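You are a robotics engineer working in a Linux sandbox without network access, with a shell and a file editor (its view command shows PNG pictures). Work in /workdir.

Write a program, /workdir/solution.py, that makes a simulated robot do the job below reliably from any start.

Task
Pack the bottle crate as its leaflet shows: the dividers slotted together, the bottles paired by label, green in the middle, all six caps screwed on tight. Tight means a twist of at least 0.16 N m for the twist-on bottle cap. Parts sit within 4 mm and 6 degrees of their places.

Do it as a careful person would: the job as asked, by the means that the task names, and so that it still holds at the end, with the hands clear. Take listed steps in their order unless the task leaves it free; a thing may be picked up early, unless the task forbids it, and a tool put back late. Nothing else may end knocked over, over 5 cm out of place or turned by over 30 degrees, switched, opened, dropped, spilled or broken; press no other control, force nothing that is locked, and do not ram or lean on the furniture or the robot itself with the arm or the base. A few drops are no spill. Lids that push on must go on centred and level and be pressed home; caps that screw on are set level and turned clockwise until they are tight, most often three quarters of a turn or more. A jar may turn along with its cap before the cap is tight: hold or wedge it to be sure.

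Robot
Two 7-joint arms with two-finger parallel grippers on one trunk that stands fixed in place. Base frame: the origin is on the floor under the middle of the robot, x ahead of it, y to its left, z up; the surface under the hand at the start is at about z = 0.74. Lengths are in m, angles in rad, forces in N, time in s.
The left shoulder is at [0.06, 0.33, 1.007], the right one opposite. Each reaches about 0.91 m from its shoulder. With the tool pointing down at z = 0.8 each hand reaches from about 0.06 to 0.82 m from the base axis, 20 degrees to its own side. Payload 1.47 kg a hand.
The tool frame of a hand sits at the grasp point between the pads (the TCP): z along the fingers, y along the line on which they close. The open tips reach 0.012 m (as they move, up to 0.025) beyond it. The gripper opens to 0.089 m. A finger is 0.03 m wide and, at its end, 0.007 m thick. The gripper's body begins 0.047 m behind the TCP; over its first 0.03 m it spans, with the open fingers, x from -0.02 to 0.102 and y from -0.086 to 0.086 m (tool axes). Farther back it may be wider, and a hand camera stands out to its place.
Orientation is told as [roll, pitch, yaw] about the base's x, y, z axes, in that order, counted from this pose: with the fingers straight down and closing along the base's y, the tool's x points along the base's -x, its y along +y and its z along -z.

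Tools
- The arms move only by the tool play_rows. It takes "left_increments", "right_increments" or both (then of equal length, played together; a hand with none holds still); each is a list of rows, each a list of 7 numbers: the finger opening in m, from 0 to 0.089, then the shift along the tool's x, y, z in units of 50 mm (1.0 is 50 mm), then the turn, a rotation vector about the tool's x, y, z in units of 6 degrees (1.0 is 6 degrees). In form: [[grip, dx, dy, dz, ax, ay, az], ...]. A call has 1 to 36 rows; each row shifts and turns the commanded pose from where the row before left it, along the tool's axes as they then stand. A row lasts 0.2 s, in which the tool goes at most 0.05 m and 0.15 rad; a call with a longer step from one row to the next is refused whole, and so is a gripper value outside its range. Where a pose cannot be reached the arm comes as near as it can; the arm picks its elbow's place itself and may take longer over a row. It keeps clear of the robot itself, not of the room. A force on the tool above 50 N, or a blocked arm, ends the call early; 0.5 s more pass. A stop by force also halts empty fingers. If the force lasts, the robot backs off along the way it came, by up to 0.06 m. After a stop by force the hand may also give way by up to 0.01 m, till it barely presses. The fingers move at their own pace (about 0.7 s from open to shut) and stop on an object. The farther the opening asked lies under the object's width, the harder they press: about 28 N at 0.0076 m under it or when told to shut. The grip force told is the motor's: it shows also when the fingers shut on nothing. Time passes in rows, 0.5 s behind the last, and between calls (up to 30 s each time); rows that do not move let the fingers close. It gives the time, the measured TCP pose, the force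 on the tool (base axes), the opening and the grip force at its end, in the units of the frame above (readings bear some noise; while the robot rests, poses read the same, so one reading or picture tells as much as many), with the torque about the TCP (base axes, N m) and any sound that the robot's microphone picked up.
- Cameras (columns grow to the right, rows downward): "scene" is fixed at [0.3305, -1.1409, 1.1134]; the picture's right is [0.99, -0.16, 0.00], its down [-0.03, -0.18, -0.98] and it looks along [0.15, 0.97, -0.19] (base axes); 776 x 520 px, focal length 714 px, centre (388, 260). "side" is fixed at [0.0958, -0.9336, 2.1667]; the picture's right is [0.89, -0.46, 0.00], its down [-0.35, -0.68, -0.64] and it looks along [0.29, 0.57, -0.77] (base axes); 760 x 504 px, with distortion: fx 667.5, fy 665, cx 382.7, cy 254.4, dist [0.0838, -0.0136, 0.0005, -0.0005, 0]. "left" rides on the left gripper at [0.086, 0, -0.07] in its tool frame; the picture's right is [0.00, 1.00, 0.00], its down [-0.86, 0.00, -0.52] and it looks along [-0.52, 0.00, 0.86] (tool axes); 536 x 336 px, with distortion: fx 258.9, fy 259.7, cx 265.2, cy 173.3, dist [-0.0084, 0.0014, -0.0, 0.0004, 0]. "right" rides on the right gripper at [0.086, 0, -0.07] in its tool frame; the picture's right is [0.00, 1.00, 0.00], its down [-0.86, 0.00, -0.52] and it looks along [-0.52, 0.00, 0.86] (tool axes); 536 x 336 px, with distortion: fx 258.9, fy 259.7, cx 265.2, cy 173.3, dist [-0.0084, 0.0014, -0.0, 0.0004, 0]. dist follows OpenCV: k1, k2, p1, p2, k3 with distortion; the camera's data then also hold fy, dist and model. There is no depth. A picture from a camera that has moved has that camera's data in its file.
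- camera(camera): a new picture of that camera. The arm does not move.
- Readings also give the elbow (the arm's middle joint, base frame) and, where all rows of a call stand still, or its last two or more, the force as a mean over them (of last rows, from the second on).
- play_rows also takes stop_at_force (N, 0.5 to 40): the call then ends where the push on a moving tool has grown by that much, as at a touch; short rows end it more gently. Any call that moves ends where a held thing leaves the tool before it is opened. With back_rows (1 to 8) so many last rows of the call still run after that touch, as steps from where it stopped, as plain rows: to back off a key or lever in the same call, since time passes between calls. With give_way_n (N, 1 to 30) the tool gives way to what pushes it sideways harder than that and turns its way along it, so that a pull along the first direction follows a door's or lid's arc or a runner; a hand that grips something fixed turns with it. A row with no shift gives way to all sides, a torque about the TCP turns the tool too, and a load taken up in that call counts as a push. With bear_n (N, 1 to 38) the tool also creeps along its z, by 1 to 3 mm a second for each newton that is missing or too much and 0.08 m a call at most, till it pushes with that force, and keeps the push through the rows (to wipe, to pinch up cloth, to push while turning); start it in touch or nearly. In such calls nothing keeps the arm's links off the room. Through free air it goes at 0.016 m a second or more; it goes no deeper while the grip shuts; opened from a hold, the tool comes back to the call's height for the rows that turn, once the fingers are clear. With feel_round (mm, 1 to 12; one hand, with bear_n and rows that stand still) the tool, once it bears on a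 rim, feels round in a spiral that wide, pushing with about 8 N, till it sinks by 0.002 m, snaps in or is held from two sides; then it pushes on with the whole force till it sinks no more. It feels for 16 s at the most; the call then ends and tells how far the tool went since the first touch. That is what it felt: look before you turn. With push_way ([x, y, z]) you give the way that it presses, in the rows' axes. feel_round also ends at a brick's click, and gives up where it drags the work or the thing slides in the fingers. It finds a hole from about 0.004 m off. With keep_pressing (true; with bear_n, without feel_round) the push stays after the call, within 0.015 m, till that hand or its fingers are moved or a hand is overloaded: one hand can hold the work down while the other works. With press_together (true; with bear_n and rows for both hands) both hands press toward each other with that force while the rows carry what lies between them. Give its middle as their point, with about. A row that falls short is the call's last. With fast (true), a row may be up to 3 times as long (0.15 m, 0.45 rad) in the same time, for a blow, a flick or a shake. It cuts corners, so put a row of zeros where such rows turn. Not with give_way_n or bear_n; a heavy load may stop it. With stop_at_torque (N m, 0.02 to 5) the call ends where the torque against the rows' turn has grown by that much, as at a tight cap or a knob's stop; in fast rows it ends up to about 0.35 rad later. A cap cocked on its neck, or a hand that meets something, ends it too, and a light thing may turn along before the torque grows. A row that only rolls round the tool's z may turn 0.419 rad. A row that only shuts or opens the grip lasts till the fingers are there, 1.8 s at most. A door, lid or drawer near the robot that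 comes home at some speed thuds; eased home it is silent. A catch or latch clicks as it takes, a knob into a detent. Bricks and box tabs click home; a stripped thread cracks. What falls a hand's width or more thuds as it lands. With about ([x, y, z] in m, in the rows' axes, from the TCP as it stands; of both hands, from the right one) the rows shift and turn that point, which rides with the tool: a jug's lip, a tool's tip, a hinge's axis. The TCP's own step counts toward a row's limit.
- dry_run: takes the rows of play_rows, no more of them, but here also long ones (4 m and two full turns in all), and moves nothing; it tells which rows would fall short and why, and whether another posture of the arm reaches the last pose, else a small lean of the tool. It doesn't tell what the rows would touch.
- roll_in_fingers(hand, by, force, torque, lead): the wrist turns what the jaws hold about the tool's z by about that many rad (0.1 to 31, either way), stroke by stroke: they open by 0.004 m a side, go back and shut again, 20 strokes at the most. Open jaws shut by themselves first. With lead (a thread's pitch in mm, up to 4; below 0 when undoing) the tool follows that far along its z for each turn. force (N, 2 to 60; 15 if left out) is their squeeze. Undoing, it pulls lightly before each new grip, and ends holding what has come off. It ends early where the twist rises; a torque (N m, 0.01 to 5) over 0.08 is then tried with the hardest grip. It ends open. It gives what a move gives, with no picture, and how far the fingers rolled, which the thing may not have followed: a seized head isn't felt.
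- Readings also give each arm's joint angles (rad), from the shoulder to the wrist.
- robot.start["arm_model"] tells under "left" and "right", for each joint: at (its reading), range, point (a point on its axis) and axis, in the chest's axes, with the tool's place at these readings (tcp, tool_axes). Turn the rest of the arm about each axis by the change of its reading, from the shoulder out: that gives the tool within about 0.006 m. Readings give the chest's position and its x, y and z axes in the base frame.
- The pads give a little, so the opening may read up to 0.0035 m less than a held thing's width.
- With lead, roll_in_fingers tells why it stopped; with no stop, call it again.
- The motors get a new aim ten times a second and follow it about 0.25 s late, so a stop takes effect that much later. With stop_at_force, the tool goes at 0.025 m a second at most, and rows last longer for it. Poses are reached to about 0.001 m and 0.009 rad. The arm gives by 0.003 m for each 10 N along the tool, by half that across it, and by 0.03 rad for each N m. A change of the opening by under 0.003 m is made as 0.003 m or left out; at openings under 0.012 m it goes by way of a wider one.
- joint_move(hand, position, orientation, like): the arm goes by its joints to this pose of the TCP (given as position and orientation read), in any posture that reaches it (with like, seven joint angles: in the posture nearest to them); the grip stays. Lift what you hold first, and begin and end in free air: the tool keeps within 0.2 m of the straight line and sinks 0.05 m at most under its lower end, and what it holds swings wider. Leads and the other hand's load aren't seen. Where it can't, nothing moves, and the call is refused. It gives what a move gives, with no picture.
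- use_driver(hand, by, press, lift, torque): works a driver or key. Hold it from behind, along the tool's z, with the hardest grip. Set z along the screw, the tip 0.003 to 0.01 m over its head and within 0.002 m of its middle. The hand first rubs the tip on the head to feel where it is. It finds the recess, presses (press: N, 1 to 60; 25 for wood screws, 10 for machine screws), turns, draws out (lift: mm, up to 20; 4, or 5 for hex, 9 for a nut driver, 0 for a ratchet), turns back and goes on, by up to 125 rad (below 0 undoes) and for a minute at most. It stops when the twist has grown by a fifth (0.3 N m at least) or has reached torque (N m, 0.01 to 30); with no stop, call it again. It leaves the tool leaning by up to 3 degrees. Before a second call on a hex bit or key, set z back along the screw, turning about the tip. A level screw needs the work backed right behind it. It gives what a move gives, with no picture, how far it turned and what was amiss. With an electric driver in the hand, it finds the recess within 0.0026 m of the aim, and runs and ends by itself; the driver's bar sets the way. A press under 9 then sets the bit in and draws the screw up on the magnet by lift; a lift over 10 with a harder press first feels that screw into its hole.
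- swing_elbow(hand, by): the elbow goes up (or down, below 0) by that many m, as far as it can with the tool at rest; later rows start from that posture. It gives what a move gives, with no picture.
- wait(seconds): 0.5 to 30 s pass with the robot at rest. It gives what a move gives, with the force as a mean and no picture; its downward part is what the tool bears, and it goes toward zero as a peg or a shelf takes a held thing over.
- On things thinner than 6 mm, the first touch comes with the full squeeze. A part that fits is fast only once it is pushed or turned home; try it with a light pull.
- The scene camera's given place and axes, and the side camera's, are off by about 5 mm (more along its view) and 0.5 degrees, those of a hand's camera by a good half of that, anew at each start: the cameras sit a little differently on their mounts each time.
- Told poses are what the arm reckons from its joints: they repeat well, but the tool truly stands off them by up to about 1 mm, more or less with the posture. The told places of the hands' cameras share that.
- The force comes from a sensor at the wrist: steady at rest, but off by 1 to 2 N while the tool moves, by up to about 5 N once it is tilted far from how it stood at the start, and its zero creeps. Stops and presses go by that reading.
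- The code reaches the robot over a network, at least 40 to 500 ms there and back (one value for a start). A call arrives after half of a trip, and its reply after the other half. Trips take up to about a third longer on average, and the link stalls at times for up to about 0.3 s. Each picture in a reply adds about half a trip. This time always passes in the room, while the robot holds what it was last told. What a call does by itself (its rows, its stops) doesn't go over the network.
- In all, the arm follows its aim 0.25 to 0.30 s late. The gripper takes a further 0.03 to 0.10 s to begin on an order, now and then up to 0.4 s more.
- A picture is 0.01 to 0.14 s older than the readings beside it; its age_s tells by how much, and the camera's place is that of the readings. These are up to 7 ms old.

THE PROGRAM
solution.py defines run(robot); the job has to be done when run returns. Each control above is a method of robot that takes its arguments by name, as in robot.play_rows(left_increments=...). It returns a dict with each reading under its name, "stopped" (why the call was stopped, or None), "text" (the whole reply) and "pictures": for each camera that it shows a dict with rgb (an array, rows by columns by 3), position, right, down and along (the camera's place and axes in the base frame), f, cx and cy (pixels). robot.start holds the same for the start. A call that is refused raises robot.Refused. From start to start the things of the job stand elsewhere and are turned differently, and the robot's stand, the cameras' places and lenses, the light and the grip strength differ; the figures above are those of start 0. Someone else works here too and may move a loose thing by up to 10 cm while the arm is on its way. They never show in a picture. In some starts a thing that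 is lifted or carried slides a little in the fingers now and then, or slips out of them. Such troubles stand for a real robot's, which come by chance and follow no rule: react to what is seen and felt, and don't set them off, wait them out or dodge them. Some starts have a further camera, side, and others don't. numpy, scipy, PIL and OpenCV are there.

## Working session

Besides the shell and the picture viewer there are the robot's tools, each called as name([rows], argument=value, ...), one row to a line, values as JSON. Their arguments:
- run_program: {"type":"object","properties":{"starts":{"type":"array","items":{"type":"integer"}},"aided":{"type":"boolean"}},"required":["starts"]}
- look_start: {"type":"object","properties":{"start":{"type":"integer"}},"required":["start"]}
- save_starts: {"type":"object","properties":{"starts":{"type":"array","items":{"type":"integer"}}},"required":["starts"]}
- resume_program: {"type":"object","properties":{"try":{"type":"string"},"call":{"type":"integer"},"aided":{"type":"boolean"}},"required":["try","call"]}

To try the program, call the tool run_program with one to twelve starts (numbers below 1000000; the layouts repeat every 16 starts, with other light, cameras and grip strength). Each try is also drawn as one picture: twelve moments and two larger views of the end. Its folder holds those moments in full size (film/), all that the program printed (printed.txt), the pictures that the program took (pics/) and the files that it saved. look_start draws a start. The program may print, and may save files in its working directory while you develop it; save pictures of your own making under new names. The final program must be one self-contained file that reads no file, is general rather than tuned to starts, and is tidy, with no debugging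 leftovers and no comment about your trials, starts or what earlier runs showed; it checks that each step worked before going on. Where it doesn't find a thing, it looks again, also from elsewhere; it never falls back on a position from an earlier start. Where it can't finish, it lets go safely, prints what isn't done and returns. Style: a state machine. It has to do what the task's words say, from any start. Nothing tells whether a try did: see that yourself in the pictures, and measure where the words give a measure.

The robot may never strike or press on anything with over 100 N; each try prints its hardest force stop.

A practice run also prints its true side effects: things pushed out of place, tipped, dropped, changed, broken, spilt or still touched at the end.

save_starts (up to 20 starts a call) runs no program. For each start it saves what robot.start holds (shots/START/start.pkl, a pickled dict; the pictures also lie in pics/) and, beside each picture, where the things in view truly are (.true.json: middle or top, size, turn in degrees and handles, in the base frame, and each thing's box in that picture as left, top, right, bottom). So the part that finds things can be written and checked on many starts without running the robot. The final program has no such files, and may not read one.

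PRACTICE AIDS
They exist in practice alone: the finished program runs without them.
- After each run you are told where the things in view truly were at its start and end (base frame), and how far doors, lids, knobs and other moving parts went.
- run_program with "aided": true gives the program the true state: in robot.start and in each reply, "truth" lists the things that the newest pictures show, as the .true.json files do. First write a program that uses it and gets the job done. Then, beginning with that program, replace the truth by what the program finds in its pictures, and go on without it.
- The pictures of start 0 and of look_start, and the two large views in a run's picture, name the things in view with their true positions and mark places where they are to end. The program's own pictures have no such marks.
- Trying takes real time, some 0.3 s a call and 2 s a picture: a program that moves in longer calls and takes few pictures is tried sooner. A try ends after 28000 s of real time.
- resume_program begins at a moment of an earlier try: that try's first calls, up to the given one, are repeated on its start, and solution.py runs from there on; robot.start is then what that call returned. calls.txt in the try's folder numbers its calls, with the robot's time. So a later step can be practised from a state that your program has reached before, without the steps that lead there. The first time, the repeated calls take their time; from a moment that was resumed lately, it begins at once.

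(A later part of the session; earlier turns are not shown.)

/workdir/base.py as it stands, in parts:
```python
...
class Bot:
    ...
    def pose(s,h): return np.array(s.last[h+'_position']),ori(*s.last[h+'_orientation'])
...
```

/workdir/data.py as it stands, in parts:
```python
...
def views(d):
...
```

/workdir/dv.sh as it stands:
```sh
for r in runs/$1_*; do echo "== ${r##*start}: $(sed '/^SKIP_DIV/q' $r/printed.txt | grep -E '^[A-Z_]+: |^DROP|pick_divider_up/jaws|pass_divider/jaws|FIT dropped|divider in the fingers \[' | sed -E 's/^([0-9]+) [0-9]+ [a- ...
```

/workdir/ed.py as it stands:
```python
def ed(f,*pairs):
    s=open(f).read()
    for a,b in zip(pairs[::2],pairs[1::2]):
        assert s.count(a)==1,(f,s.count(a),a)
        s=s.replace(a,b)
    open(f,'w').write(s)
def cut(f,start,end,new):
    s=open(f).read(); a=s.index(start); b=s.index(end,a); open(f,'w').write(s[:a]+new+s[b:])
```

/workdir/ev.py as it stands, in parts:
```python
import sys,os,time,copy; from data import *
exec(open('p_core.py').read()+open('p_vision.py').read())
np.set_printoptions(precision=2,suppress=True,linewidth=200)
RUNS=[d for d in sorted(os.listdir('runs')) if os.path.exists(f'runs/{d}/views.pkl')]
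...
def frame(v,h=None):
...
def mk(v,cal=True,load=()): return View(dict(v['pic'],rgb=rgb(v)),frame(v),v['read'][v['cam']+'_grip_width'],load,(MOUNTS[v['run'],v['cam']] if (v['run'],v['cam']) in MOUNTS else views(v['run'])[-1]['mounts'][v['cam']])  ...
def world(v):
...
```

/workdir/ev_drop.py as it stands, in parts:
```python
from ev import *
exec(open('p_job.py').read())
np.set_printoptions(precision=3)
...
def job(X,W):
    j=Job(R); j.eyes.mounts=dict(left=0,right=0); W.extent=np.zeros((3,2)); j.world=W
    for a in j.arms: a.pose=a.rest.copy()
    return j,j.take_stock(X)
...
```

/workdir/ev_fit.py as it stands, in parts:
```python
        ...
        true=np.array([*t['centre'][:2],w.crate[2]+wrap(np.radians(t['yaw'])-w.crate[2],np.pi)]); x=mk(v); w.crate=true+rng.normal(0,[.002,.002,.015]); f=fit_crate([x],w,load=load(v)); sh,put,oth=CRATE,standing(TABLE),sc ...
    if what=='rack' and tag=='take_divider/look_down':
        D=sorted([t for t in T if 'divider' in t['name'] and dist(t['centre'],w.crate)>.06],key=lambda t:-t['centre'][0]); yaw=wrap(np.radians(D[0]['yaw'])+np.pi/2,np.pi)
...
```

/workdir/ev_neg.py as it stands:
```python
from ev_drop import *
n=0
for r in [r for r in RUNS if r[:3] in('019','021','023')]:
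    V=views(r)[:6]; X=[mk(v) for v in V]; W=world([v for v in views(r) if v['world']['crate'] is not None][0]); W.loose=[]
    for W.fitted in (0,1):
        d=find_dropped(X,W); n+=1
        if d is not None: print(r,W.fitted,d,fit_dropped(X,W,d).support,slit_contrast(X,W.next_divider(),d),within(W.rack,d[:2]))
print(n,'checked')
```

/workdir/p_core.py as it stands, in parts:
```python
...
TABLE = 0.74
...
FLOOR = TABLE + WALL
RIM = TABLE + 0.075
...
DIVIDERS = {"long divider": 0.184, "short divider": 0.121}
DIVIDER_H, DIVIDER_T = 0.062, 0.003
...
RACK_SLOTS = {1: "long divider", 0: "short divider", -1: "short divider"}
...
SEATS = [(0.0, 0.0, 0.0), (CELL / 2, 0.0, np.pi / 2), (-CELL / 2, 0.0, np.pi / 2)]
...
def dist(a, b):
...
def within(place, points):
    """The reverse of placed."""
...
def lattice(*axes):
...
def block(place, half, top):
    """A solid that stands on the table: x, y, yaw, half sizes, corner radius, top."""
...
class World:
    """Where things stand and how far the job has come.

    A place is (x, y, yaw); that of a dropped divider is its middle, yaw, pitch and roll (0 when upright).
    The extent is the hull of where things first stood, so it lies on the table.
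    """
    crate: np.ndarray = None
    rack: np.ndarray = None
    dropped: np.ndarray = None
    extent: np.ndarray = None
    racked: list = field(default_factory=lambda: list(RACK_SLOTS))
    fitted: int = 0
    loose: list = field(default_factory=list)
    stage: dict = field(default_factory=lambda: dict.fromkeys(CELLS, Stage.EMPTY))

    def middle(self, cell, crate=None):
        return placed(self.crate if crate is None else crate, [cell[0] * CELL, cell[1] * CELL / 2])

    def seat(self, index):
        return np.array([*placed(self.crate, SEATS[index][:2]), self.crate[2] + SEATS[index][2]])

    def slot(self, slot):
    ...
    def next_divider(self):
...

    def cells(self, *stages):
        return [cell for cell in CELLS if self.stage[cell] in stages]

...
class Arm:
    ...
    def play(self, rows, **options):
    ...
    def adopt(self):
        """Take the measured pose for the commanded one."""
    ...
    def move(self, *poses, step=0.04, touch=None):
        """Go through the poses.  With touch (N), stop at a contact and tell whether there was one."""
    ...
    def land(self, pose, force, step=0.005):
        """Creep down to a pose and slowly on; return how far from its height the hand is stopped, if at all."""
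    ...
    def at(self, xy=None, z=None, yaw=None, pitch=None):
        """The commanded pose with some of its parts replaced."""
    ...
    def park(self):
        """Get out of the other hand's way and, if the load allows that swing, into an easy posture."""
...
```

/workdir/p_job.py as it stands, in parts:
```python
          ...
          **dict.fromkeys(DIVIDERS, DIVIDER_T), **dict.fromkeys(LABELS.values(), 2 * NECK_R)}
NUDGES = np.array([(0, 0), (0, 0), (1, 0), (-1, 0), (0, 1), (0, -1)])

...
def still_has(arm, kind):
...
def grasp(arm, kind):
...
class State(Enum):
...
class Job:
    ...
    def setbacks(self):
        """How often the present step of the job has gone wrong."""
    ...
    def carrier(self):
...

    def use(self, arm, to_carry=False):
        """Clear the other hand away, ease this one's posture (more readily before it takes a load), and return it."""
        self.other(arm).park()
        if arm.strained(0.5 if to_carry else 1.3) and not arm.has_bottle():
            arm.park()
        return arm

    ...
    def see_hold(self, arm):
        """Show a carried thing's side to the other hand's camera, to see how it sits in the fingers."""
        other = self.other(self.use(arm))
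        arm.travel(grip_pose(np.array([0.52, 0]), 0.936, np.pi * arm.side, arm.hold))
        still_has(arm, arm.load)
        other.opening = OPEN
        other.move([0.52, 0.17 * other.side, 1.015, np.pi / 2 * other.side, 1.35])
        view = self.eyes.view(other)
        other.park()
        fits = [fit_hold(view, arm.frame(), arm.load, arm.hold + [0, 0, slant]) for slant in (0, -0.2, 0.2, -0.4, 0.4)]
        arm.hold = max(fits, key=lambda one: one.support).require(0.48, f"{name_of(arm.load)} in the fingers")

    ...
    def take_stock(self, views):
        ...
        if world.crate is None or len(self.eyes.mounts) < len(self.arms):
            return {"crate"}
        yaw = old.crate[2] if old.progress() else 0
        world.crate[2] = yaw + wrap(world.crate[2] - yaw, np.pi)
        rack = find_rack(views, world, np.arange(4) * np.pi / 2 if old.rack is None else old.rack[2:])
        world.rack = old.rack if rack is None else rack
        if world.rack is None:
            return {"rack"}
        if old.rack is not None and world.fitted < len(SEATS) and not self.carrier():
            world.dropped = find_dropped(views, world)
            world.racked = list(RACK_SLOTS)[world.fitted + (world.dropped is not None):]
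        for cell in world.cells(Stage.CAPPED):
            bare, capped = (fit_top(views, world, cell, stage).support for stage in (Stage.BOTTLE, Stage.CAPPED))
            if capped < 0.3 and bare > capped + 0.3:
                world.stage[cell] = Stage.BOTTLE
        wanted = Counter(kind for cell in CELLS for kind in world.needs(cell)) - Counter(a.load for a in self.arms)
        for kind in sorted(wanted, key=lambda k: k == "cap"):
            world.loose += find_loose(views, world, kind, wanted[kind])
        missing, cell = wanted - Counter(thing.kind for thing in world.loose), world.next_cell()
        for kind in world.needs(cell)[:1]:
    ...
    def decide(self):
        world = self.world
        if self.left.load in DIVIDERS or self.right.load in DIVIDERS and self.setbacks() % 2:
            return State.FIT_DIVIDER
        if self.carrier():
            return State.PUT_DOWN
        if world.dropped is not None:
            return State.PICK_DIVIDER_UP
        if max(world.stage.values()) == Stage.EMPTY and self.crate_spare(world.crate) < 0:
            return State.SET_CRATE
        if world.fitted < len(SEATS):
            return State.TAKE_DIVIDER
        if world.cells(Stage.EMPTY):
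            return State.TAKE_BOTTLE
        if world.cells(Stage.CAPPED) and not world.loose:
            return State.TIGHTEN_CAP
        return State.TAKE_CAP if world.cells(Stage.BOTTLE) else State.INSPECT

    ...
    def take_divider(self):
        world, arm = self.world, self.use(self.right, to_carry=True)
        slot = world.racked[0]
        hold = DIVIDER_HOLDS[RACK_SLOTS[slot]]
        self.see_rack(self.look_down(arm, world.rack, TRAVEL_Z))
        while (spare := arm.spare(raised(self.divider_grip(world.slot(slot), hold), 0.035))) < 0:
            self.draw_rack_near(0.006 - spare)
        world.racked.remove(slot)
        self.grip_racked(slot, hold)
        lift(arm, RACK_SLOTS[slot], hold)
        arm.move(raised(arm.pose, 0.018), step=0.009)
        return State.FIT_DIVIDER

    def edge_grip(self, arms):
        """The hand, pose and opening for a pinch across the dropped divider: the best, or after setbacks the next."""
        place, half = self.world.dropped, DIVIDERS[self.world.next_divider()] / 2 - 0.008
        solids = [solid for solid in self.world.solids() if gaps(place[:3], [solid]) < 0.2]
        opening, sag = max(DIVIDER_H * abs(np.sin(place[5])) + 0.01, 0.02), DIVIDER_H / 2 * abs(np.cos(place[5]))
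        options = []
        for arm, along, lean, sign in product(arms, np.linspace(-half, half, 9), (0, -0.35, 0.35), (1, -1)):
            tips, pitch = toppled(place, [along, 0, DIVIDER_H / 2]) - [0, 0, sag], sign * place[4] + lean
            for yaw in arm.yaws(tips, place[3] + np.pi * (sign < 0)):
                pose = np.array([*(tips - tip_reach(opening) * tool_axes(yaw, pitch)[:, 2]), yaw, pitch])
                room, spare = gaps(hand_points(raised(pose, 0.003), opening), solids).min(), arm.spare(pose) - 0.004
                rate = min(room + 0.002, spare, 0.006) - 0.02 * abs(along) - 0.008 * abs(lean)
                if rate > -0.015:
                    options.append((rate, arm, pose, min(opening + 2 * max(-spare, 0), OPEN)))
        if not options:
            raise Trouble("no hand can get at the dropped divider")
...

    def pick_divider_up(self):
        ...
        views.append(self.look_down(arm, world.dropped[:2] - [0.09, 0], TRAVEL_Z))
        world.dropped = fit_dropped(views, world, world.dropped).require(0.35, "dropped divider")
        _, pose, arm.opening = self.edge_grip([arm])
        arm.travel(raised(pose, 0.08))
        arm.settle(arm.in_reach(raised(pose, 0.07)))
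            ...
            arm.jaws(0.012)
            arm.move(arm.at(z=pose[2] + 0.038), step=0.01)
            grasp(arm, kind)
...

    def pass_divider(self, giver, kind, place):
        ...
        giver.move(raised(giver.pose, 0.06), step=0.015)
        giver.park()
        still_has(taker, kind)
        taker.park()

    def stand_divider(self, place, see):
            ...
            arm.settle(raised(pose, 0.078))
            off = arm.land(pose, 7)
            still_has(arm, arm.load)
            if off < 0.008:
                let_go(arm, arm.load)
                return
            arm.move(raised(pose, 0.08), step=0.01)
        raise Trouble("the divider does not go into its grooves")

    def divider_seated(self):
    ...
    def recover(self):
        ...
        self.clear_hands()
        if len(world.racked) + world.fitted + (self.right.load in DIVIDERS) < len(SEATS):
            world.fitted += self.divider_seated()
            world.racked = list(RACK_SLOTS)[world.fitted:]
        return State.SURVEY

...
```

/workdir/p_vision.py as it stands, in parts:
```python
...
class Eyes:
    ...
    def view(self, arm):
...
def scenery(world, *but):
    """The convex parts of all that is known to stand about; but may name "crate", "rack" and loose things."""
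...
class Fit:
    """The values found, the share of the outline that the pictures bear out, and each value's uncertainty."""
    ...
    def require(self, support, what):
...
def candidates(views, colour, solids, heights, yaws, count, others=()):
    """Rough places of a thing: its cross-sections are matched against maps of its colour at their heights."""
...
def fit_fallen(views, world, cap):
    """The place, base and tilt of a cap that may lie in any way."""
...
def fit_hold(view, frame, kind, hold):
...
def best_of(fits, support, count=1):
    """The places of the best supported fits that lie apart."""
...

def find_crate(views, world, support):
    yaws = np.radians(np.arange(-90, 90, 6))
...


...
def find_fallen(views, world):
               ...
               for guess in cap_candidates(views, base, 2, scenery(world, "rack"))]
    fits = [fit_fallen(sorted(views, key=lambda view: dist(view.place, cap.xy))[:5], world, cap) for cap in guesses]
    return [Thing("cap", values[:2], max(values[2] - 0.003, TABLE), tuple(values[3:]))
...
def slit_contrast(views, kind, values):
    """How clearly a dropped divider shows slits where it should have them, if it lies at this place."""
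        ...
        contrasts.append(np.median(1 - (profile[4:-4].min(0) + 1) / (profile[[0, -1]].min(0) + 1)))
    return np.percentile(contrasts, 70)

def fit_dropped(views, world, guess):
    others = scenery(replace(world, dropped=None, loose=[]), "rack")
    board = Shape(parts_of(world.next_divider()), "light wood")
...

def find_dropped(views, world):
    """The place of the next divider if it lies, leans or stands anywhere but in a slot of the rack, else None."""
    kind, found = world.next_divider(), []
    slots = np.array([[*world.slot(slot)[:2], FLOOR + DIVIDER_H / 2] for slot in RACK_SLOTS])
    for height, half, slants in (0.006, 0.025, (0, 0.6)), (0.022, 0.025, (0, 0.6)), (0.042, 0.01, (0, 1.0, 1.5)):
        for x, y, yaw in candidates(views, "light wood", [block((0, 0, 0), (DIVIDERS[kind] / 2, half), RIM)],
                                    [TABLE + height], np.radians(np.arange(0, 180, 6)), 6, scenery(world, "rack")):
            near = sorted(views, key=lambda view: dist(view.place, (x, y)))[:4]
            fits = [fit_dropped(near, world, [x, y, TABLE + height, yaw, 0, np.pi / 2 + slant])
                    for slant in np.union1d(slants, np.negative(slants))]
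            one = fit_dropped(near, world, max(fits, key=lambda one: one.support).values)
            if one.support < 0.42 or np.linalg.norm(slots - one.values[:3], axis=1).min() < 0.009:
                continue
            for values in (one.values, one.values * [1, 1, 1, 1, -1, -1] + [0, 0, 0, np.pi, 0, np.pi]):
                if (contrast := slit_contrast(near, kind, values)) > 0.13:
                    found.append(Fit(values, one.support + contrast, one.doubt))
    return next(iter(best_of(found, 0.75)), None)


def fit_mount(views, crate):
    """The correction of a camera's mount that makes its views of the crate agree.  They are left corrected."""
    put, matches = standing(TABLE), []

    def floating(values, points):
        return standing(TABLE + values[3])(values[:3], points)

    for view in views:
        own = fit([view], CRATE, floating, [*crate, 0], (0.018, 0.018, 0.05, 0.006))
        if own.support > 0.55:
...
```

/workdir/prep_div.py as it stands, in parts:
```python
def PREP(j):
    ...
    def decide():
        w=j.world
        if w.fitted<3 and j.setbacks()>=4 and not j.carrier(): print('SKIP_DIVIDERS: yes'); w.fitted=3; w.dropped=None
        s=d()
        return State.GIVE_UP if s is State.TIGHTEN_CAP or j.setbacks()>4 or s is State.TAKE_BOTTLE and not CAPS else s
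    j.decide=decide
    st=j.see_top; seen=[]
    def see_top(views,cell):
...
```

View /workdir/pics/m.png

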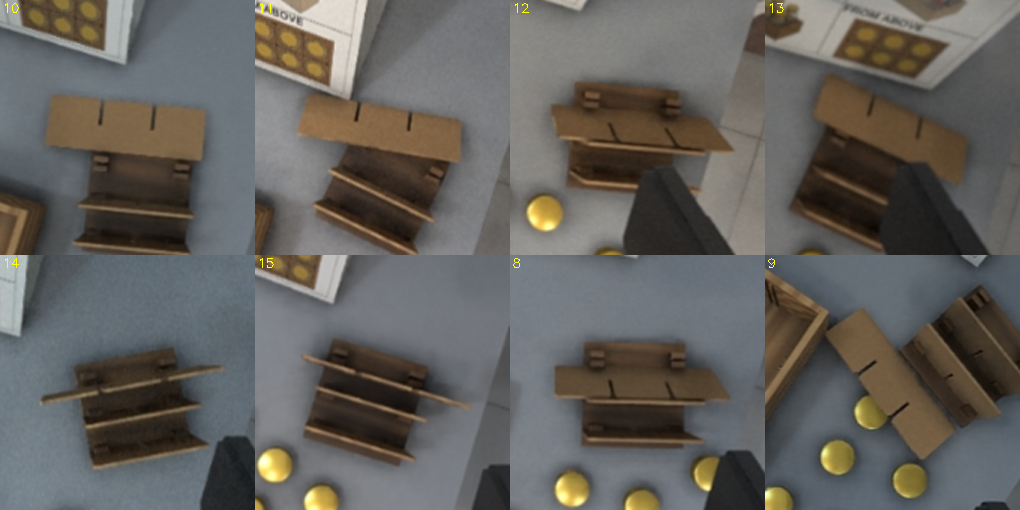

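```bash
cd /workdir && grep -E "stand_divider/land|see_hold.*held|FIT rack|grip_racked/reach_down/blocked|grip_racked/grasp" runs/027_start14/printed.txt | head -14 | cut -c1-210; echo; grep -E "stand_divider/land|pick_divider_up" runs/027_start15/printed.txt | head -20 | cut -c1-190; python3 - <<'E'
from ev import *
np.set_printoptions(precision=4)
for v in views('027_start14'):
    if 'see_hold' in v['tag']:
        P,R=frame(v,'right'); t=[t for t in v['truth'] if 'long' in t['name']][0]; print(v['n'],(t['centre']-P)@R,t['tilt'])
        if v['n']>200: break
E
```

```text
   FIT rack [ 0.6809 -0.2297  0.4858] sup 0.91 doubt 0.15 short divider err [-1.1 -0.7]
85 150 grip_racked/reach_down/blocked/<genexpr>/move R [0.7177, -0.2097, 0.8126] [0, 0, 118] F [0.4, -0.3, 0.2] T [0.04, 0.06, 0.01] w 0.0281 0.2 q [0.1, 0.9, 0.2, 1.2, -0.1, 1.1, 1.3] 
86 151 take_divider/grip_racked/grasp/jaws R [0.7177, -0.2097, 0.8125] [0, 0, 118] F [0.3, -0.3, 0.1] T [0.05, 0.05, 0.01] w 0.0027 22.2 q [0.1, 0.9, 0.2, 1.2, -0.1, 1.1, 1.3] 
   FIT rack [ 0.681  -0.2302  0.4825] sup 0.70 doubt 0.16 short divider err [ 0.  -1.2]
117 214 grip_racked/reach_down/blocked/<genexpr>/move R [0.7185, -0.2111, 0.8112] [0, 0, 118] F [0.6, -0.1, 0.2] T [0.01, 0.09, 0.01] w 0.0275 0.1 q [0.0, 0.9, 0.2, 1.2, -0.2, 1.1, 1.4] 
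118 215 take_divider/grip_racked/grasp/jaws R [0.7183, -0.2108, 0.8119] [0, 0, 118] F [0.8, -0.3, 0.3] T [0.04, 0.06, 0.02] w 0.0027 22.8 q [0.0, 0.9, 0.2, 1.2, -0.2, 1.1, 1.4] 
   FIT rack [ 0.6806 -0.2296  0.4798] sup 0.70 doubt 0.19 short divider err [-0.4 -0.6]
172 316 put_down/stand_divider/land/move R [0.7219, -0.2172, 0.8117] [0, 0, 118] F [0.5, -0.1, 0.4] T [0.02, 0.07, 0.01] w 0.0027 22.2 q [-0.0, 0.9, 0.3, 1.2, -0.3, 1.1, 1.4] stopped in row 15 (right hand): TOU
   FIT rack [ 0.681  -0.2299  0.4749] sup 0.75 doubt 0.19 short divider err [-1.  -0.9]
185 342 put_down/stand_divider/land/move R [0.7236, -0.2197, 0.812] [0, 1, 117] F [0.0, -0.1, 1.0] T [-0.04, 0.01, 0.01] w 0.0027 22.3 q [-0.0, 0.9, 0.3, 1.2, -0.3, 1.1, 1.4] stopped in row 15 (right hand): TOU
   FIT rack [ 0.6843 -0.2282  0.4905] sup 0.63 doubt 0.19 short divider err [1.3 0.8]
196 366 put_down/stand_divider/land/move R [0.7256, -0.2153, 0.8118] [0, 1, 118] F [0.7, 0.1, 0.9] T [0.0, 0.05, 0.03] w 0.0027 22.3 q [-0.0, 0.9, 0.3, 1.2, -0.3, 1.1, 1.4] stopped in row 14 (right hand): TOUCH
   FIT rack [ 0.6847 -0.2286  0.4802] sup 0.66 doubt 0.20 short divider err [1.7 0.4]
208 389 put_down/stand_divider/land/move R [0.7278, -0.2185, 0.812] [0, 1, 117] F [0.4, 0.0, 0.6] T [0.03, 0.03, 0.01] w 0.0027 22.4 q [0.0, 0.9, 0.3, 1.2, -0.3, 1.1, 1.4] stopped in row 15 (right hand): TOUCH

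146 268 pick_divider_up/look_down/travel/move R [0.69, -0.1351, 0.9522] [0, 31, 135] F [0.0, 0.0, 0.3] T [0.02, 0.02, -0.02] w 0.0887 0.1 q [-0.1, 0.7, 0.8, 1.4, -1.0, 1.3, 1.7] 
147 PIC right pick_divider_up/look_down 
148 273 pick_divider_up/look_down/travel/move R [0.7152, -0.2493, 0.951] [0, 32, -111] F [0.3, -0.2, 0.3] T [0.03, 0.05, 0.02] w 0.0887 0.0 q [-0.9, 1.1, 1.4, 1.5, -0.7, 1.1, -0.8] 
149 PIC right pick_divider_up/look_down 
150 276 pick_divider_up/look_down/travel/move R [0.5817, -0.2026, 0.9509] [0, 31, -167] F [-0.1, -1.3, -0.3] T [0.14, -0.02, 0.04] w 0.0887 0.1 q [-1.4, 0.4, 1.6, 2.3, -0.8, 0.4, 0.6] 
151 PIC right pick_divider_up/look_down 
152 281 pick_divider_up/travel/move R [0.74, -0.269, 0.8499] [0, 0, 90] F [0.0, -0.1, 0.6] T [0.03, 0.0, 0.0] w 0.0581 0.2 q [-0.3, 1.0, 0.7, 1.0, -0.6, 1.3, 1.9] 
153 282 pick_divider_up/settle/move R [0.7395, -0.2682, 0.8402] [0, 0, 90] F [-0.1, 0.0, 0.1] T [0.01, -0.01, 0.0] w 0.0581 0.2 q [-0.3, 1.0, 0.7, 1.0, -0.6, 1.3, 1.9] 
154 282 pick_divider_up/settle/move R [0.7411, -0.2694, 0.8392] [0, 0, 90] F [0.1, 0.1, 0.2] T [-0.01, 0.01, 0.0] w 0.0581 0.0 q [-0.3, 1.0, 0.7, 1.0, -0.6, 1.3, 1.9] 
155 283 pick_divider_up/settle/move R [0.7412, -0.2695, 0.8393] [0, 0, 90] F [0.2, -0.2, 0.3] T [0.03, 0.03, -0.01] w 0.0581 0.1 q [-0.3, 1.0, 0.7, 1.0, -0.6, 1.3, 1.9] 
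156 288 pick_divider_up/land/move R [0.7413, -0.2697, 0.7614] [0, 0, 90] F [-0.3, 0.0, 3.2] T [-0.04, 0.12, -0.01] w 0.0581 0.8 q [-0.3, 1.1, 0.7, 1.1, -0.7, 1.1, 1.9] 
157 288 pick_divider_up/move R [0.7412, -0.2697, 0.7614] [0, 0, 90] F [0.1, 0.0, 1.0] T [-0.01, 0.03, 0.0] w 0.0581 0.5 q [-0.3, 1.1, 0.7, 1.1, -0.7, 1.1, 1.9] 
158 290 pick_divider_up/jaws R [0.7408, -0.2695, 0.7644] [0, 0, 90] F [-1.7, -0.1, 5.3] T [-0.03, 0.11, -0.02] w 0.0027 24.8 q [-0.3, 1.1, 0.7, 1.1, -0.7, 1.1, 1.9] 
159 291 pick_divider_up/jaws R [0.7404, -0.2695, 0.7652] [0, 0, 90] F [-1.0, -0.2, 1.8] T [0.01, 0.02, 0.0] w 0.0119 0.7 q [-0.3, 1.1, 0.7, 1.1, -0.7, 1.1, 1.9] 
160 293 pick_divider_up/move R [0.7407, -0.2695, 0.8075] [0, 0, 90] F [-0.1, -0.1, 0.3] T [0.03, -0.01, -0.01] w 0.0119 0.1 q [-0.3, 1.0, 0.7, 1.1, -0.6, 1.2, 1.9] 
161 294 pick_divider_up/grasp/jaws R [0.7406, -0.2696, 0.8074] [0, 0, 90] F [0.0, -0.2, 0.1] T [0.02, 0.0, -0.02] w 0.0027 25.0 q [-0.3, 1.0, 0.7, 1.1, -0.6, 1.2, 1.9] 
162 296 pick_divider_up/lift/move R [0.7411, -0.2696, 0.823] [0, 0, 90] F [0.1, 0.0, -0.2] T [0.0, 0.02, 0.0] w 0.0027 25.3 q [-0.3, 1.0, 0.7, 1.1, -0.6, 1.2, 1.9] 
173 315 fit_divider/fit_divider/stand_divider/land/move R [0.6282, 0.0457, 0.8396] [0, 0, -180] F [0.0, 0.2, 0.3] T [-0.01, 0.0, 0.0] w 0.0027 25.0 q [0.1, 1.1, 0.9, 1.1, -0.8, 1.3, 0.9] sto
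186 335 fit_divider/fit_divider/stand_divider/land/move R [0.6293, 0.0456, 0.8392] [0, 0, -180] F [0.2, 0.0, 0.8] T [-0.03, 0.0, 0.0] w 0.0027 24.5 q [0.1, 1.1, 0.9, 1.1, -0.8, 1.3, 0.9] sto
197 353 fit_divider/fit_divider/stand_divider/land/move R [0.6298, 0.0459, 0.8394] [0, 0, 180] F [0.1, 0.1, 0.8] T [0.0, -0.03, 0.0] w 0.0027 24.9 q [0.1, 1.1, 0.9, 1.1, -0.8, 1.3, 0.9] stop
123 [-0.0093 -0.0001  0.0151] 0
144 [-0.0101 -0.0003  0.0148] 0
165 [-0.0095 -0.0004  0.015 ] 0
176 [-0.0093 -0.0001  0.0147] 1
189 [-0.0092 -0.0005  0.0149] 0
200 [-0.0093 -0.0004  0.0148] 0
212 [-0.0098 -0.0001  0.0147] 0
```

```bash
cd /workdir && grep -c "put_down/stand_divider/land" runs/*/printed.txt | grep -v ":0"; grep -h "put_down/stand_divider/l" runs/0{1,2}[0-6,8,9]*/printed.txt runs/017*/printed.txt| cut -c1-120 | head -20; grep -h "^FIT_DIVIDER\|^PUT_DOWN\|^TAKE_DIV" runs/0{17,18,19,20,21,22,23,24}*/printed.txt | cut -c1-80 | sed 's/row [0-9]*/row/' | sort | uniq -c; python3 - <<'E'
from ev import *
np.set_printoptions(precision=4)
for r in [r for r in RUNS if r[:3] in('021','027')]:
    v=[v for v in views(r) if v['tag']=='take_divider/look_down'][0]; V=views(r); w=V[[x['n'] for x in V].index(v['n'])+1]['world']
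    print(r,[(t['name'][0],(within(w['rack'],t['centre'][:2])*1e3).round(1).tolist()) for t in v['truth'] if 'divider' in t['name'] or 'rack' in t['name']])
E
```

```text
runs/027_start14/printed.txt:11
      2 FIT_DIVIDER: it found no way there; nothing moved
      1 FIT_DIVIDER: stopped in row (right hand): the held thing left the tool; the c
     11 FIT_DIVIDER: stopped in row (right hand): the held thing left the tool; the co
      1 FIT_DIVIDER: the crate is not seen
      1 FIT_DIVIDER: the divider is not felt in its grooves
      1 PUT_DOWN: stopped in row (right hand): the held thing left the tool; the comm
      3 TAKE_DIVIDER: stopped in row (right hand): the held thing left the tool; the c
     18 TAKE_DIVIDER: the fingers closed to 0.0000 m, which is no short divider
      9 TAKE_DIVIDER: the rack is not seen
021_start404 [('l', [41.3, 0.8]), ('s', [-42.7, 0.4]), ('s', [-0.7, 1.1])]
021_start556 [('l', [43.8, -1.3]), ('s', [-40.1, -1.3]), ('s', [1.8, -1.3])]
021_start612 [('l', [41.3, 0.0]), ('s', [-42.7, -0.4]), ('s', [-0.7, 0.3])]
021_start617 [('l', [42.6, -0.5]), ('s', [-42.1, -0.1]), ('s', [-0.1, -1.0])]
021_start634 [('l', [41.9, 0.9]), ('s', [-41.8, 0.8]), ('s', [-0.1, 0.4])]
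021_start651 [('l', [40.9, -1.2]), ('s', [-43.9, -1.3]), ('s', [-1.5, -1.2])]
021_start669 [('l', [43.3, -0.9]), ('s', [-40.5, -0.4]), ('s', [0.9, -0.7])]
021_start686 [('l', [41.5, -0.5]), ('s', [-42.2, -0.2]), ('s', [-0.1, 0.1])]
021_start693 [('l', [40.7, 3.3]), ('s', [-42.7, 2.2]), ('s', [-0.5, 2.7])]
021_start706 [('l', [70.9, -0.2]), ('s', [-13.1, 0.0]), ('s', [28.9, -0.1])]
021_start727 [('l', [69.4, 0.4]), ('s', [-14.7, -0.0]), ('s', [27.4, 0.2])]
021_start744 [('l', [71.3, -0.3]), ('s', [-12.9, 0.0]), ('s', [28.5, -0.5])]
027_start10 [('l', [42.3, -1.6]), ('s', [-41.4, -1.8]), ('s', [0.4, -2.2])]
027_start11 [('l', [42.6, -0.5]), ('s', [-42.3, -0.5]), ('s', [0.1, -0.5])]
027_start12 [('l', [41.9, 0.7]), ('s', [-42.1, 0.7]), ('s', [-0.1, 0.7])]
027_start13 [('l', [42.2, -0.7]), ('s', [-41.7, -0.2]), ('s', [-0.2, -0.5])]
027_start14 [('l', [42.9, -0.4]), ('s', [-41.6, 0.1]), ('s', [1.3, 0.1])]
027_start15 [('l', [40.8, 1.0]), ('s', [-43.3, 0.5]), ('s', [-1.2, 1.3])]
027_start8 [('l', [71.1, -0.6]), ('s', [-13.1, -0.4]), ('s', [28.4, -0.8])]
027_start9 [('l', [43.1, 0.6]), ('s', [-41.3, 0.1]), ('s', [0.4, 0.2])]grep: runs/022*/printed.txt: No such file or directory
```

```bash
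cd /workdir && cat > /tmp/e.py <<'E'
import sys; sys.path.insert(0,'/workdir')
from ed import *
ed('p_job.py','''        giver.park()
        still_has(taker, kind)
''','''        giver.park()
        grasp(taker, kind)
''','''        if self.left.load in DIVIDERS or self.right.load in DIVIDERS and self.setbacks() % 2:''',
'''        if self.left.load in DIVIDERS or self.right.load in DIVIDERS and self.setbacks() % 4:''',
'''        fits = [fit_hold(view, arm.frame(), arm.load, arm.hold + [0, 0, slant]) for slant in (0, -0.2, 0.2, -0.4, 0.4)]
''','''        fits = [fit_hold(view, arm.frame(), arm.load, arm.hold + change)
                for change in lattice([0], [0, -0.016], [0, -0.2, 0.2, -0.4, 0.4])]
''','''            off = arm.land(pose, 7)
            still_has(arm, arm.load)
            if off < 0.008:
''','''            off = arm.land(pose, 7)
            if see == self.see_rack and 0.008 < off < 0.03:
                arm.play([[0] * 6] * 3, bear_n=5, feel_round=3)
                arm.adopt()
                off = arm.pose[2] - pose[2]
            still_has(arm, arm.load)
            if off < (0.038 if DIVIDERS[arm.load] / 2 - abs(arm.hold[0]) < 0.022 else 0.008):
''')
ed('p_vision.py','''        for x, y, yaw in candidates(views, "light wood", [block((0, 0, 0), (DIVIDERS[kind] / 2, half), RIM)],
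                                    [TABLE + height], np.radians(np.arange(0, 180, 6)), 6, scenery(world, "rack")):
''','''        guesses = candidates(views, "light wood", [block((0, 0, 0), (DIVIDERS[kind] / 2, half), RIM)],
                             [TABLE + height], np.radians(np.arange(0, 180, 6)), 6, scenery(world, "rack"))
        for x, y, yaw in guesses + [world.slot(home + aside) for aside in (-0.55, 0.55)]:
''','''    kind, found = world.next_divider(), []
''','''    kind, home, found = world.next_divider(), list(RACK_SLOTS)[world.fitted], []
''','np.percentile(contrasts, 70)','max(contrasts)')
E
python3 /tmp/e.py; time python3 ev_drop.py 026 027; python3 ev_neg.py
```

```text
1013 [0.619, -0.158, 0.756]  [ 0.619 -0.158  0.758  2.138  0.277  1.591] l [2.138 0.277] 0.072 rack [ 0.    -0.     0.005]
2002 [0.743, -0.216, 0.767]  [ 0.742 -0.212  0.768  1.572 -0.025  1.603] r [-4.711 -0.025] 0.072 rack [0. 0. 0.]
026_0n98 [[0.611, -0.121, 0.754, 88]] {'cap'} [ 0.611 -0.12   0.755  0.979  0.13   1.558] r [-5.305  0.13 ] 0.072 rack [-0.001 -0.    -0.008]
026_1n72 [[0.78, -0.271, 0.746, 98]]  [ 0.78  -0.272  0.747  1.557 -0.006  1.766] r [-4.726 -0.006] 0.089 rack [-0.    -0.    -0.003]
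026_2n107 [[0.607, -0.169, 0.757, 90]] {'cap'} [ 0.607 -0.169  0.76   4.895  0.005  1.571] r [-1.388  0.005] 0.072 rack [0. 0. 0.]
026_2n206 [[0.779, -0.124, 0.741, 90]]  [ 0.779 -0.124  0.746  2.929  0.048  1.654] r [-0.213 -0.398] 0.072 rack [-0.    -0.001  0.   ]
026_3n90 [[0.758, -0.191, 0.767, 90]]  [ 0.758 -0.192  0.769  1.453 -0.012  1.576] r [-4.83  -0.012] 0.072 rack [0. 0. 0.]
026_4n67 [[0.589, -0.201, 0.783, 30]]  [ 0.589 -0.201  0.783  5.274 -0.188  0.514] r [-4.151  0.188] 0.041 rack [ 0.001  0.001 -0.003]
026_5n70 [[0.624, -0.157, 0.784, 90]]  [ 0.624 -0.156  0.785  4.238 -0.492  1.555] r [-5.187  0.492] 0.072 rack [0. 0. 0.]
026_5n147 [[0.652, -0.226, 0.764, 91]]  [ 0.652 -0.224  0.766  5.068  0.249  1.59 ] r [-1.215  0.249] 0.072 rack [-0.001  0.     0.004]
026_6n105 []  [ 0.694 -0.269  0.781  1.543  0.011  0.049] r [-4.741  0.011] 0.020 rack [ 0.002 -0.    -0.015]
026_6n163 [[0.634, -0.1, 0.754, 115]]  [ 0.634 -0.1    0.755  3.22  -0.002  2.044] r [-3.063 -0.002] 0.065 rack [ 0.    -0.    -0.002]
026_7n93 []  [ 0.697 -0.095  0.784  4.756  0.02   0.029] r [-1.527  0.02 ] 0.020 rack [0. 0. 0.]
027_10n97 [[0.757, -0.088, 0.746, 98]]  [ 0.757 -0.087  0.746  1.764  0.006  1.753] l [1.764 0.356] 0.071 rack [0. 0. 0.]
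027_11n135 [[0.765, -0.118, 0.761, 123]]  [ 0.766 -0.118  0.762  1.707 -0.036  2.147] NO GRIP rack [0. 0. 0.]
027_12n101 [[0.732, -0.311, 0.775, 31]]  [ 0.732 -0.312  0.774  4.932  0.01   0.552] r [-1.352  0.01 ] 0.043 rack [ 0.001  0.001 -0.008]
027_13n82 [[0.727, -0.317, 0.755, 116]]  [ 0.726 -0.317  0.757  1.439 -0.011  2.02 ] r [-4.844 -0.011] 0.066 rack [-0.    -0.001 -0.   ]
027_14n89 []  [ 0.704 -0.206  0.792  2.059 -0.     0.068] r [-4.224 -0.   ] 0.020 rack [0.001 0.    0.001]
027_15n93 []  [ 0.736 -0.186  0.778  1.57   0.001 -0.094] r [-4.713  0.001] 0.020 rack [ 0.001  0.001 -0.002]
027_8n115 [[0.729, -0.225, 0.775, 31]]  [ 0.729 -0.225  0.777  4.995  0.009  0.556] r [-1.288  0.009] 0.043 rack [ 0.001  0.    -0.007]
027_9n88 [[0.592, -0.076, 0.751, 73]]  [ 0.591 -0.075  0.752  4.381 -0.003  1.183] l [ 1.239 -0.347] 0.067 rack [0. 0. 0.]
019_start414 0 [ 0.716 -0.21   0.77   2.056  0.002  0.121] 0.6138328530259366 0.2454392 [0.039 0.001]
019_start421 0 [ 0.708 -0.238  0.779  4.943  0.006  0.407] 0.5614035087719298 0.21469754 [0.052 0.   ]
019_start421 1 [0.415 0.472 0.745 4.672 0.077 1.622] 0.6336633663366337 0.1300081 [-0.072  0.757]
019_start470 1 [ 0.691 -0.29   0.781  1.557 -0.02   3.131] 0.7835497835497836 0.46754634 [ 0.041 -0.031]
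019_start495 1 [ 0.75  -0.209  0.778  4.711 -0.038  3.155] 0.7196652719665272 0.28032124 [ 0.043 -0.031]
019_start497 1 [ 0.734 -0.234  0.778  4.716  0.053  3.248] 0.6666666666666666 0.27822274 [0.043 0.031]
019_start531 0 [ 0.776 -0.206  0.783  4.725  0.01   0.591] 0.5570032573289903 0.29014271 [0.057 0.001]
021_start634 0 [ 0.73  -0.114  0.782  4.916 -0.005  0.495] 0.4930555555555556 0.2727085 [0.055 0.003]
021_start669 0 [ 0.704 -0.307  0.779  4.584  0.019  0.443] 0.5909090909090909 0.24832451 [ 0.054 -0.   ]
021_start693 0 [ 0.709 -0.238  0.78   1.802 -0.007  2.717] 0.5414201183431953 0.24800354 [0.053 0.001]
021_start727 0 [ 0.761 -0.081  0.782  4.756  0.022  0.559] 0.5407239819004525 0.19695023 [0.057 0.   ]
021_start744 1 [ 0.483  0.498  0.741 -0.024 -0.046  1.562] 0.504 0.29506195 [-0.048  0.766]
023_start1001 0 [ 0.731 -0.154  0.763  4.419  0.001  0.667] 0.38944723618090454 0.34544516 [0.059 0.002]
023_start1001 1 [ 0.724 -0.119  0.779  4.418 -0.005  3.141] 0.7484076433121019 0.3697911 [0.042 0.032]
023_start1002 0 [ 0.73  -0.117  0.782  4.912 -0.     0.465] 0.5774647887323944 0.16808668 [0.054 0.002]
023_start1011 0 [ 0.777 -0.206  0.783  4.727  0.013  0.58 ] 0.5616883116883117 0.36609855 [0.057 0.001]
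023_start1011 1 [0.461 0.491 0.747 3.141 0.003 1.569] 0.5045871559633027 0.551924 [-0.251  0.702]
023_start1013 0 [ 0.708 -0.237  0.779  4.946  0.009  0.423] 0.5689149560117303 0.21241316 [0.053 0.001]
023_start1015 0 [ 0.757 -0.08   0.779  4.754 -0.002  0.386] 0.4756380510440835 0.34062344 [0.052 0.001]
023_start15 0 [ 0.765 -0.177  0.782  4.72  -0.004  0.556] 0.5306122448979592 0.21067375 [0.057 0.001]
023_start15 1 [ 0.839 -0.042  0.777  4.727  0.155  2.581] 0.601593625498008 0.15646046 [0.132 0.135]
023_start2 0 [ 0.799 -0.213  0.787  4.725  0.042  0.623] 0.6118721461187214 0.31574884 [0.058 0.002]
023_start3 0 [ 0.776 -0.205  0.783  4.724  0.005  0.59 ] 0.5164473684210527 0.3311403 [0.057 0.002]
023_start6 1 [ 0.692 -0.29   0.782  4.69   0.005  3.151] 0.7875 0.31683642 [ 0.041 -0.031]
72 checked
real	2m49.741s
user	4m31.169s
sys	0m1.137s
```

```bash
cd /workdir && cat > /tmp/e.py <<'E'
import sys; sys.path.insert(0,'/workdir')
from ed import *
cut('p_vision.py','def find_dropped','def fit_mount','''def find_dropped(views, world):
    """The place of the next divider if it lies, leans or stands anywhere but in its slot of the rack, else None."""
    kind, home, found = world.next_divider(), list(RACK_SLOTS)[world.fitted], []
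    slots = {slot: np.insert(world.slot(slot), 2, FLOOR + DIVIDER_H / 2) for slot in RACK_SLOTS}

    def in_slot(one):
        return any(np.linalg.norm(place[:3] - one.values[:3]) < 0.007 for place in slots.values())

    racked = fit_dropped(nearest_views(views, world.rack, 4), world, [*slots[home], 0, 0])
    least = max(racked.support * in_slot(racked), 0.42)
    for height, half, slants in (0.006, 0.025, (0, 0.6)), (0.022, 0.025, (0, 0.6)), (0.042, 0.01, (0, 1.0, 1.5)):
        guesses = candidates(views, "light wood", [block((0, 0, 0), (DIVIDERS[kind] / 2, half), RIM)],
                             [TABLE + height], np.radians(np.arange(0, 180, 6)), 6, scenery(world, "rack"))
        guesses = [guess for guess in guesses if min(dist(guess, world.rack), dist(guess, world.crate)) < 0.25]
        for x, y, yaw in guesses + [world.slot(home + aside) for aside in (-0.55, 0.55)]:
            near = nearest_views(views, (x, y), 4)
            fits = [fit_dropped(near, world, [x, y, TABLE + height, yaw, 0, np.pi / 2 + slant])
                    for slant in np.union1d(slants, np.negative(slants))]
            one = fit_dropped(near, world, max(fits, key=lambda one: one.support).values)
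            if one.support < least or in_slot(one):
                continue
            for values in (one.values, one.values * [1, 1, 1, 1, -1, -1] + [0, 0, 0, np.pi, 0, np.pi]):
                if (contrast := slit_contrast(near, kind, values)) > 0.13:
                    found.append(Fit(values, one.support + contrast, one.doubt))
    return next(iter(best_of(found, 0.75)), None)


''')
ed('p_vision.py','''def find_crate(''','''def nearest_views(views, xy, count):
    return sorted(views, key=lambda view: dist(view.place, xy))[:count]


def find_crate(''','fit_fallen(sorted(views, key=lambda view: dist(view.place, cap.xy))[:5], world, cap)','fit_fallen(nearest_views(views, cap.xy, 5), world, cap)')
ed('p_core.py','''    fitted: int = 0
''','''    gripped: int = 0
    fitted: int = 0
''','''    The extent is the hull of where things first stood, so it lies on the table.
''','''    The extent is the hull of where things first stood, so it lies on the table.  Of the dividers, racked lists
    the slots that hold one; gripped and fitted count those that have come so far.
''')
ed('p_job.py','if old.rack is not None and world.fitted < len(SEATS) and not self.carrier():','if self.divider_astray():',
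'if len(world.racked) + world.fitted + (self.right.load in DIVIDERS) < len(SEATS):','if self.divider_astray():',
'''    def use(self''','''    def divider_astray(self):
        return self.world.gripped > self.world.fitted and not self.carrier()

    def use(self''','''        world.racked.remove(slot)
''','''        world.racked.remove(slot)
        world.gripped = world.fitted + 1
''')
E
python3 /tmp/e.py; sed -i 's/W.extent=np.zeros((3,2));/W.extent=np.zeros((3,2)); W.gripped=W.fitted+1;/' ev_drop.py; cat > ev_neg.py <<'E'
from ev_drop import *
n=0
for r in [r for r in RUNS if r[:3] in('019','021','023')]:
    V=views(r)[:6]; X=[mk(v) for v in V]; W=world([v for v in views(r) if v['world']['crate'] is not None][0]); W.loose=[]
    d=find_dropped(X,W); n+=1
    h=fit_dropped(nearest_views(X,W.rack,4),W,[*np.insert(W.slot(1),2,FLOOR+DIVIDER_H/2),0,0])
    if d is not None: print(r,d,'%.2f'%fit_dropped(X,W,d).support,within(W.rack,d[:2]),'home %.2f'%h.support,within(W.rack,h.values[:2]),h.values[2:])
print(n,'checked')
E
export OMP_NUM_THREADS=1 OPENBLAS_NUM_THREADS=1; (python3 ev_drop.py 026 027 | cut -c1-110 > /tmp/a.txt &  python3 ev_neg.py; wait); cat /tmp/a.txt
```

```text
019_start400 [ 0.758 -0.172  0.772  1.717  0.013 -0.056] 0.64 [ 0.045 -0.001] home 0.67 [ 0.042 -0.   ] [ 0.779  1.721 -0.001 -0.01 ]
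019_start456 [ 0.785 -0.216  0.771  4.985  0.009  0.066] 0.63 [ 0.045 -0.002] home 0.65 [ 0.044 -0.001] [ 0.772  1.835  0.006 -0.028]
021_start727 [ 0.749 -0.081  0.772  4.752 -0.007  0.067] 0.66 [0.045 0.   ] home 0.71 [0.044 0.   ] [ 0.772  1.612  0.004 -0.054]
023_start2 [ 0.799 -0.213  0.787  4.725  0.042  0.623] 0.61 [0.058 0.002] home 0.63 [ 0.043 -0.   ] [ 0.777  1.579 -0.048  0.004]
36 checked
1013 [0.619, -0.158, 0.756]  [ 0.619 -0.158  0.758  2.138  0.277  1.591] l [2.138 0.277] 0.072 rack [ 0.    -0
2002 [0.743, -0.216, 0.767]  [ 0.742 -0.212  0.768  1.572 -0.025  1.603] r [-4.711 -0.025] 0.072 rack [0. 0. 0
026_0n98 [[0.611, -0.121, 0.754, 88]] {'cap'} [ 0.611 -0.12   0.755  0.979  0.13   1.558] r [-5.305  0.13 ] 0.
026_1n72 [[0.78, -0.271, 0.746, 98]]  [ 0.78  -0.272  0.747  1.557 -0.006  1.766] r [-4.726 -0.006] 0.089 rack
026_2n107 [[0.607, -0.169, 0.757, 90]] {'cap'} [ 0.607 -0.169  0.76   4.895  0.005  1.571] r [-1.388  0.005] 0
026_2n206 [[0.779, -0.124, 0.741, 90]]  [ 0.779 -0.124  0.746  2.929  0.048  1.654] r [-0.213 -0.398] 0.072 ra
026_3n90 [[0.758, -0.191, 0.767, 90]]  [ 0.758 -0.192  0.769  1.453 -0.012  1.576] r [-4.83  -0.012] 0.072 rac
026_4n67 [[0.589, -0.201, 0.783, 30]]  [ 0.589 -0.201  0.783  5.274 -0.188  0.514] r [-4.151  0.188] 0.041 rac
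026_5n70 [[0.624, -0.157, 0.784, 90]]  [ 0.624 -0.156  0.785  4.238 -0.492  1.555] r [-5.187  0.492] 0.072 rac
026_5n147 [[0.652, -0.226, 0.764, 91]]  [ 0.652 -0.224  0.766  5.068  0.249  1.59 ] r [-1.215  0.249] 0.072 ra
026_6n105 []  [ 0.694 -0.269  0.781  1.543  0.011  0.049] r [-4.741  0.011] 0.020 rack [ 0.002 -0.    -0.015]
026_6n163 [[0.634, -0.1, 0.754, 115]]  [ 0.634 -0.1    0.755  3.22  -0.002  2.044] r [-3.063 -0.002] 0.065 rac
026_7n93 []  [ 0.697 -0.095  0.784  4.756  0.02   0.029] r [-1.527  0.02 ] 0.020 rack [0. 0. 0.]
027_10n97 [[0.757, -0.088, 0.746, 98]]  [ 0.757 -0.087  0.746  1.764  0.006  1.753] l [1.764 0.356] 0.071 rack
027_11n135 [[0.765, -0.118, 0.761, 123]]  [ 0.766 -0.118  0.762  1.707 -0.036  2.147] NO GRIP rack [0. 0. 0.]
027_12n101 [[0.732, -0.311, 0.775, 31]]  [ 0.732 -0.312  0.774  4.932  0.01   0.552] r [-1.352  0.01 ] 0.043 r
027_13n82 [[0.727, -0.317, 0.755, 116]]  [ 0.726 -0.317  0.757  1.439 -0.011  2.02 ] r [-4.844 -0.011] 0.066 r
027_14n89 []  [ 0.704 -0.206  0.792  2.059 -0.     0.068] r [-4.224 -0.   ] 0.020 rack [0.001 0.    0.001]
027_15n93 []  [ 0.748 -0.185  0.783  4.712 -0.006  0.517] r [-1.571 -0.006] 0.041 rack [ 0.001  0.001 -0.002]
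027_8n115 [[0.729, -0.225, 0.775, 31]]  [ 0.729 -0.225  0.777  4.995  0.009  0.556] r [-1.288  0.009] 0.043 ra
027_9n88 [[0.592, -0.076, 0.751, 73]]  [ 0.591 -0.075  0.752  4.381 -0.003  1.183] l [ 1.239 -0.347] 0.067 rac
```

```bash
cd /workdir && python3 - <<'E'
from ed import *
ed('p_vision.py','least = max(racked.support * in_slot(racked), 0.42)','least = max(racked.support * in_slot(racked) + 0.06, 0.42)','< 0.007 for place','< 0.009 for place')
E
cat > ev_close.py <<'E'
from ev_drop import *
for r in [r for r in RUNS if r[:3] in sys.argv[1:]]:
    V=[v for v in views(r) if v['tag']=='pick_divider_up/look_down']
    for k in range(0,min(len(V),6),3):
        vs=V[k:k+3]; X=[mk(v) for v in vs]; W=world(vs[-1])
        D=sorted([t['centre']+[t['tilt']] for v in vs for t in v['truth'] if W.next_divider() in t['name']],key=lambda t:-t[3])[:1]
        d=find_dropped(X,W); print(r,vs[0]['n'],D,d,'%.2f'%fit_dropped(X,W,d).support if d is not None else '')
E
export OMP_NUM_THREADS=1 OPENBLAS_NUM_THREADS=1; (python3 ev_close.py 026 027 > /tmp/a.txt &  python3 ev_neg.py; wait); cat /tmp/a.txt
```

```text
36 checked
026_start2 154 [[0.607, -0.169, 0.757, 90]] [ 0.607 -0.17   0.759  4.893 -0.006  1.565] 0.92
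026_start5 95 [[0.624, -0.157, 0.784, 90]] [ 0.623 -0.156  0.784  4.24  -0.491  1.59 ] 0.91
026_start7 209 [[0.534, 0.048, 0.749, 90]] [ 0.715 -0.064  0.767  4.743 -0.01   1.572] 0.89
026_start7 240 [[0.534, 0.048, 0.749, 90]] [ 0.715 -0.064  0.768  4.744 -0.018  1.572] 0.88
027_start10 124 [[0.757, -0.088, 0.746, 98]] [ 0.757 -0.089  0.748  1.768 -0.005  1.749] 0.95
027_start10 162 [[0.789, -0.089, 0.741, 90]] [ 0.789 -0.09   0.745  1.912 -0.024  1.637] 0.96
027_start13 107 [[0.727, -0.317, 0.755, 116]] [ 0.727 -0.317  0.756  1.432  0.004  2.015] 0.93
027_start15 147 [[0.741, -0.185, 0.768, 52]] [ 0.741 -0.185  0.768  1.574  0.003  0.879] 0.73
027_start9 115 [[0.592, -0.076, 0.751, 73]] [ 0.592 -0.077  0.751  4.39   0.009  1.242] 0.94
```

```bash
cd /workdir && python3 - <<'E'
from ed import *
ed('p_vision.py','replace(world, dropped=None, loose=[])','replace(world, loose=[])')
ed('p_job.py','''            world.dropped = find_dropped(views, world)
            world.racked = list(RACK_SLOTS)[world.fitted + (world.dropped is not None):]
''','''            world.note_divider(find_dropped(views, world))
''','''        world.dropped = fit_dropped(views, world, world.dropped).require(0.35, "dropped divider")
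''','''        world.note_divider(find_dropped(views, replace(world, dropped=None)))
        if world.dropped is None:
            return State.TAKE_DIVIDER
''','''        opening, sag = max(DIVIDER_H * abs(np.sin(place[5])) + 0.01, 0.02), DIVIDER_H / 2 * abs(np.cos(place[5]))
''','''        opening = max(DIVIDER_H * abs(np.sin(place[5])) + 0.01, 0.02)
        sag = -0.008 if np.cos(place[5]) > UPRIGHT else DIVIDER_H / 2 * abs(np.cos(place[5]))
''','arm.move(arm.at(z=pose[2] + 0.038), step=0.01)','arm.move(arm.at(z=pose[2] + 0.038 * (np.cos(place[5]) <= UPRIGHT)), step=0.01)',
'''NUDGES =''','''UPRIGHT = np.cos(0.25)
NUDGES =''')
ed('p_core.py','''    def cells(self''','''    def note_divider(self, dropped):
        """Note where the next divider is; None means in its slot."""
        self.dropped = dropped
        self.racked = list(RACK_SLOTS)[self.fitted + (dropped is not None):]

    def cells(self''')
ed('p_job.py','''            world.racked = list(RACK_SLOTS)[world.fitted:]
''','''            world.note_divider(None)
''')
s=open('prep_div.py').read()
s=s[:s.index('    st=j.see_top')]+'CAPS=False\n'
s=s.replace("if w.fitted<3 and j.setbacks()>=4 and not j.carrier(): print('SKIP_DIVIDERS: yes'); w.fitted=3; w.dropped=None","pass").replace("j.setbacks()>4","j.setbacks()>5")
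open('prep_div.py','w').write(s)
E
./build.sh dev prep_div.py; sed -i 's/|FIT dropped/|put_down\/stand_divider\/let_go\/jaws/' dv.sh
```

```text
(no output)
```

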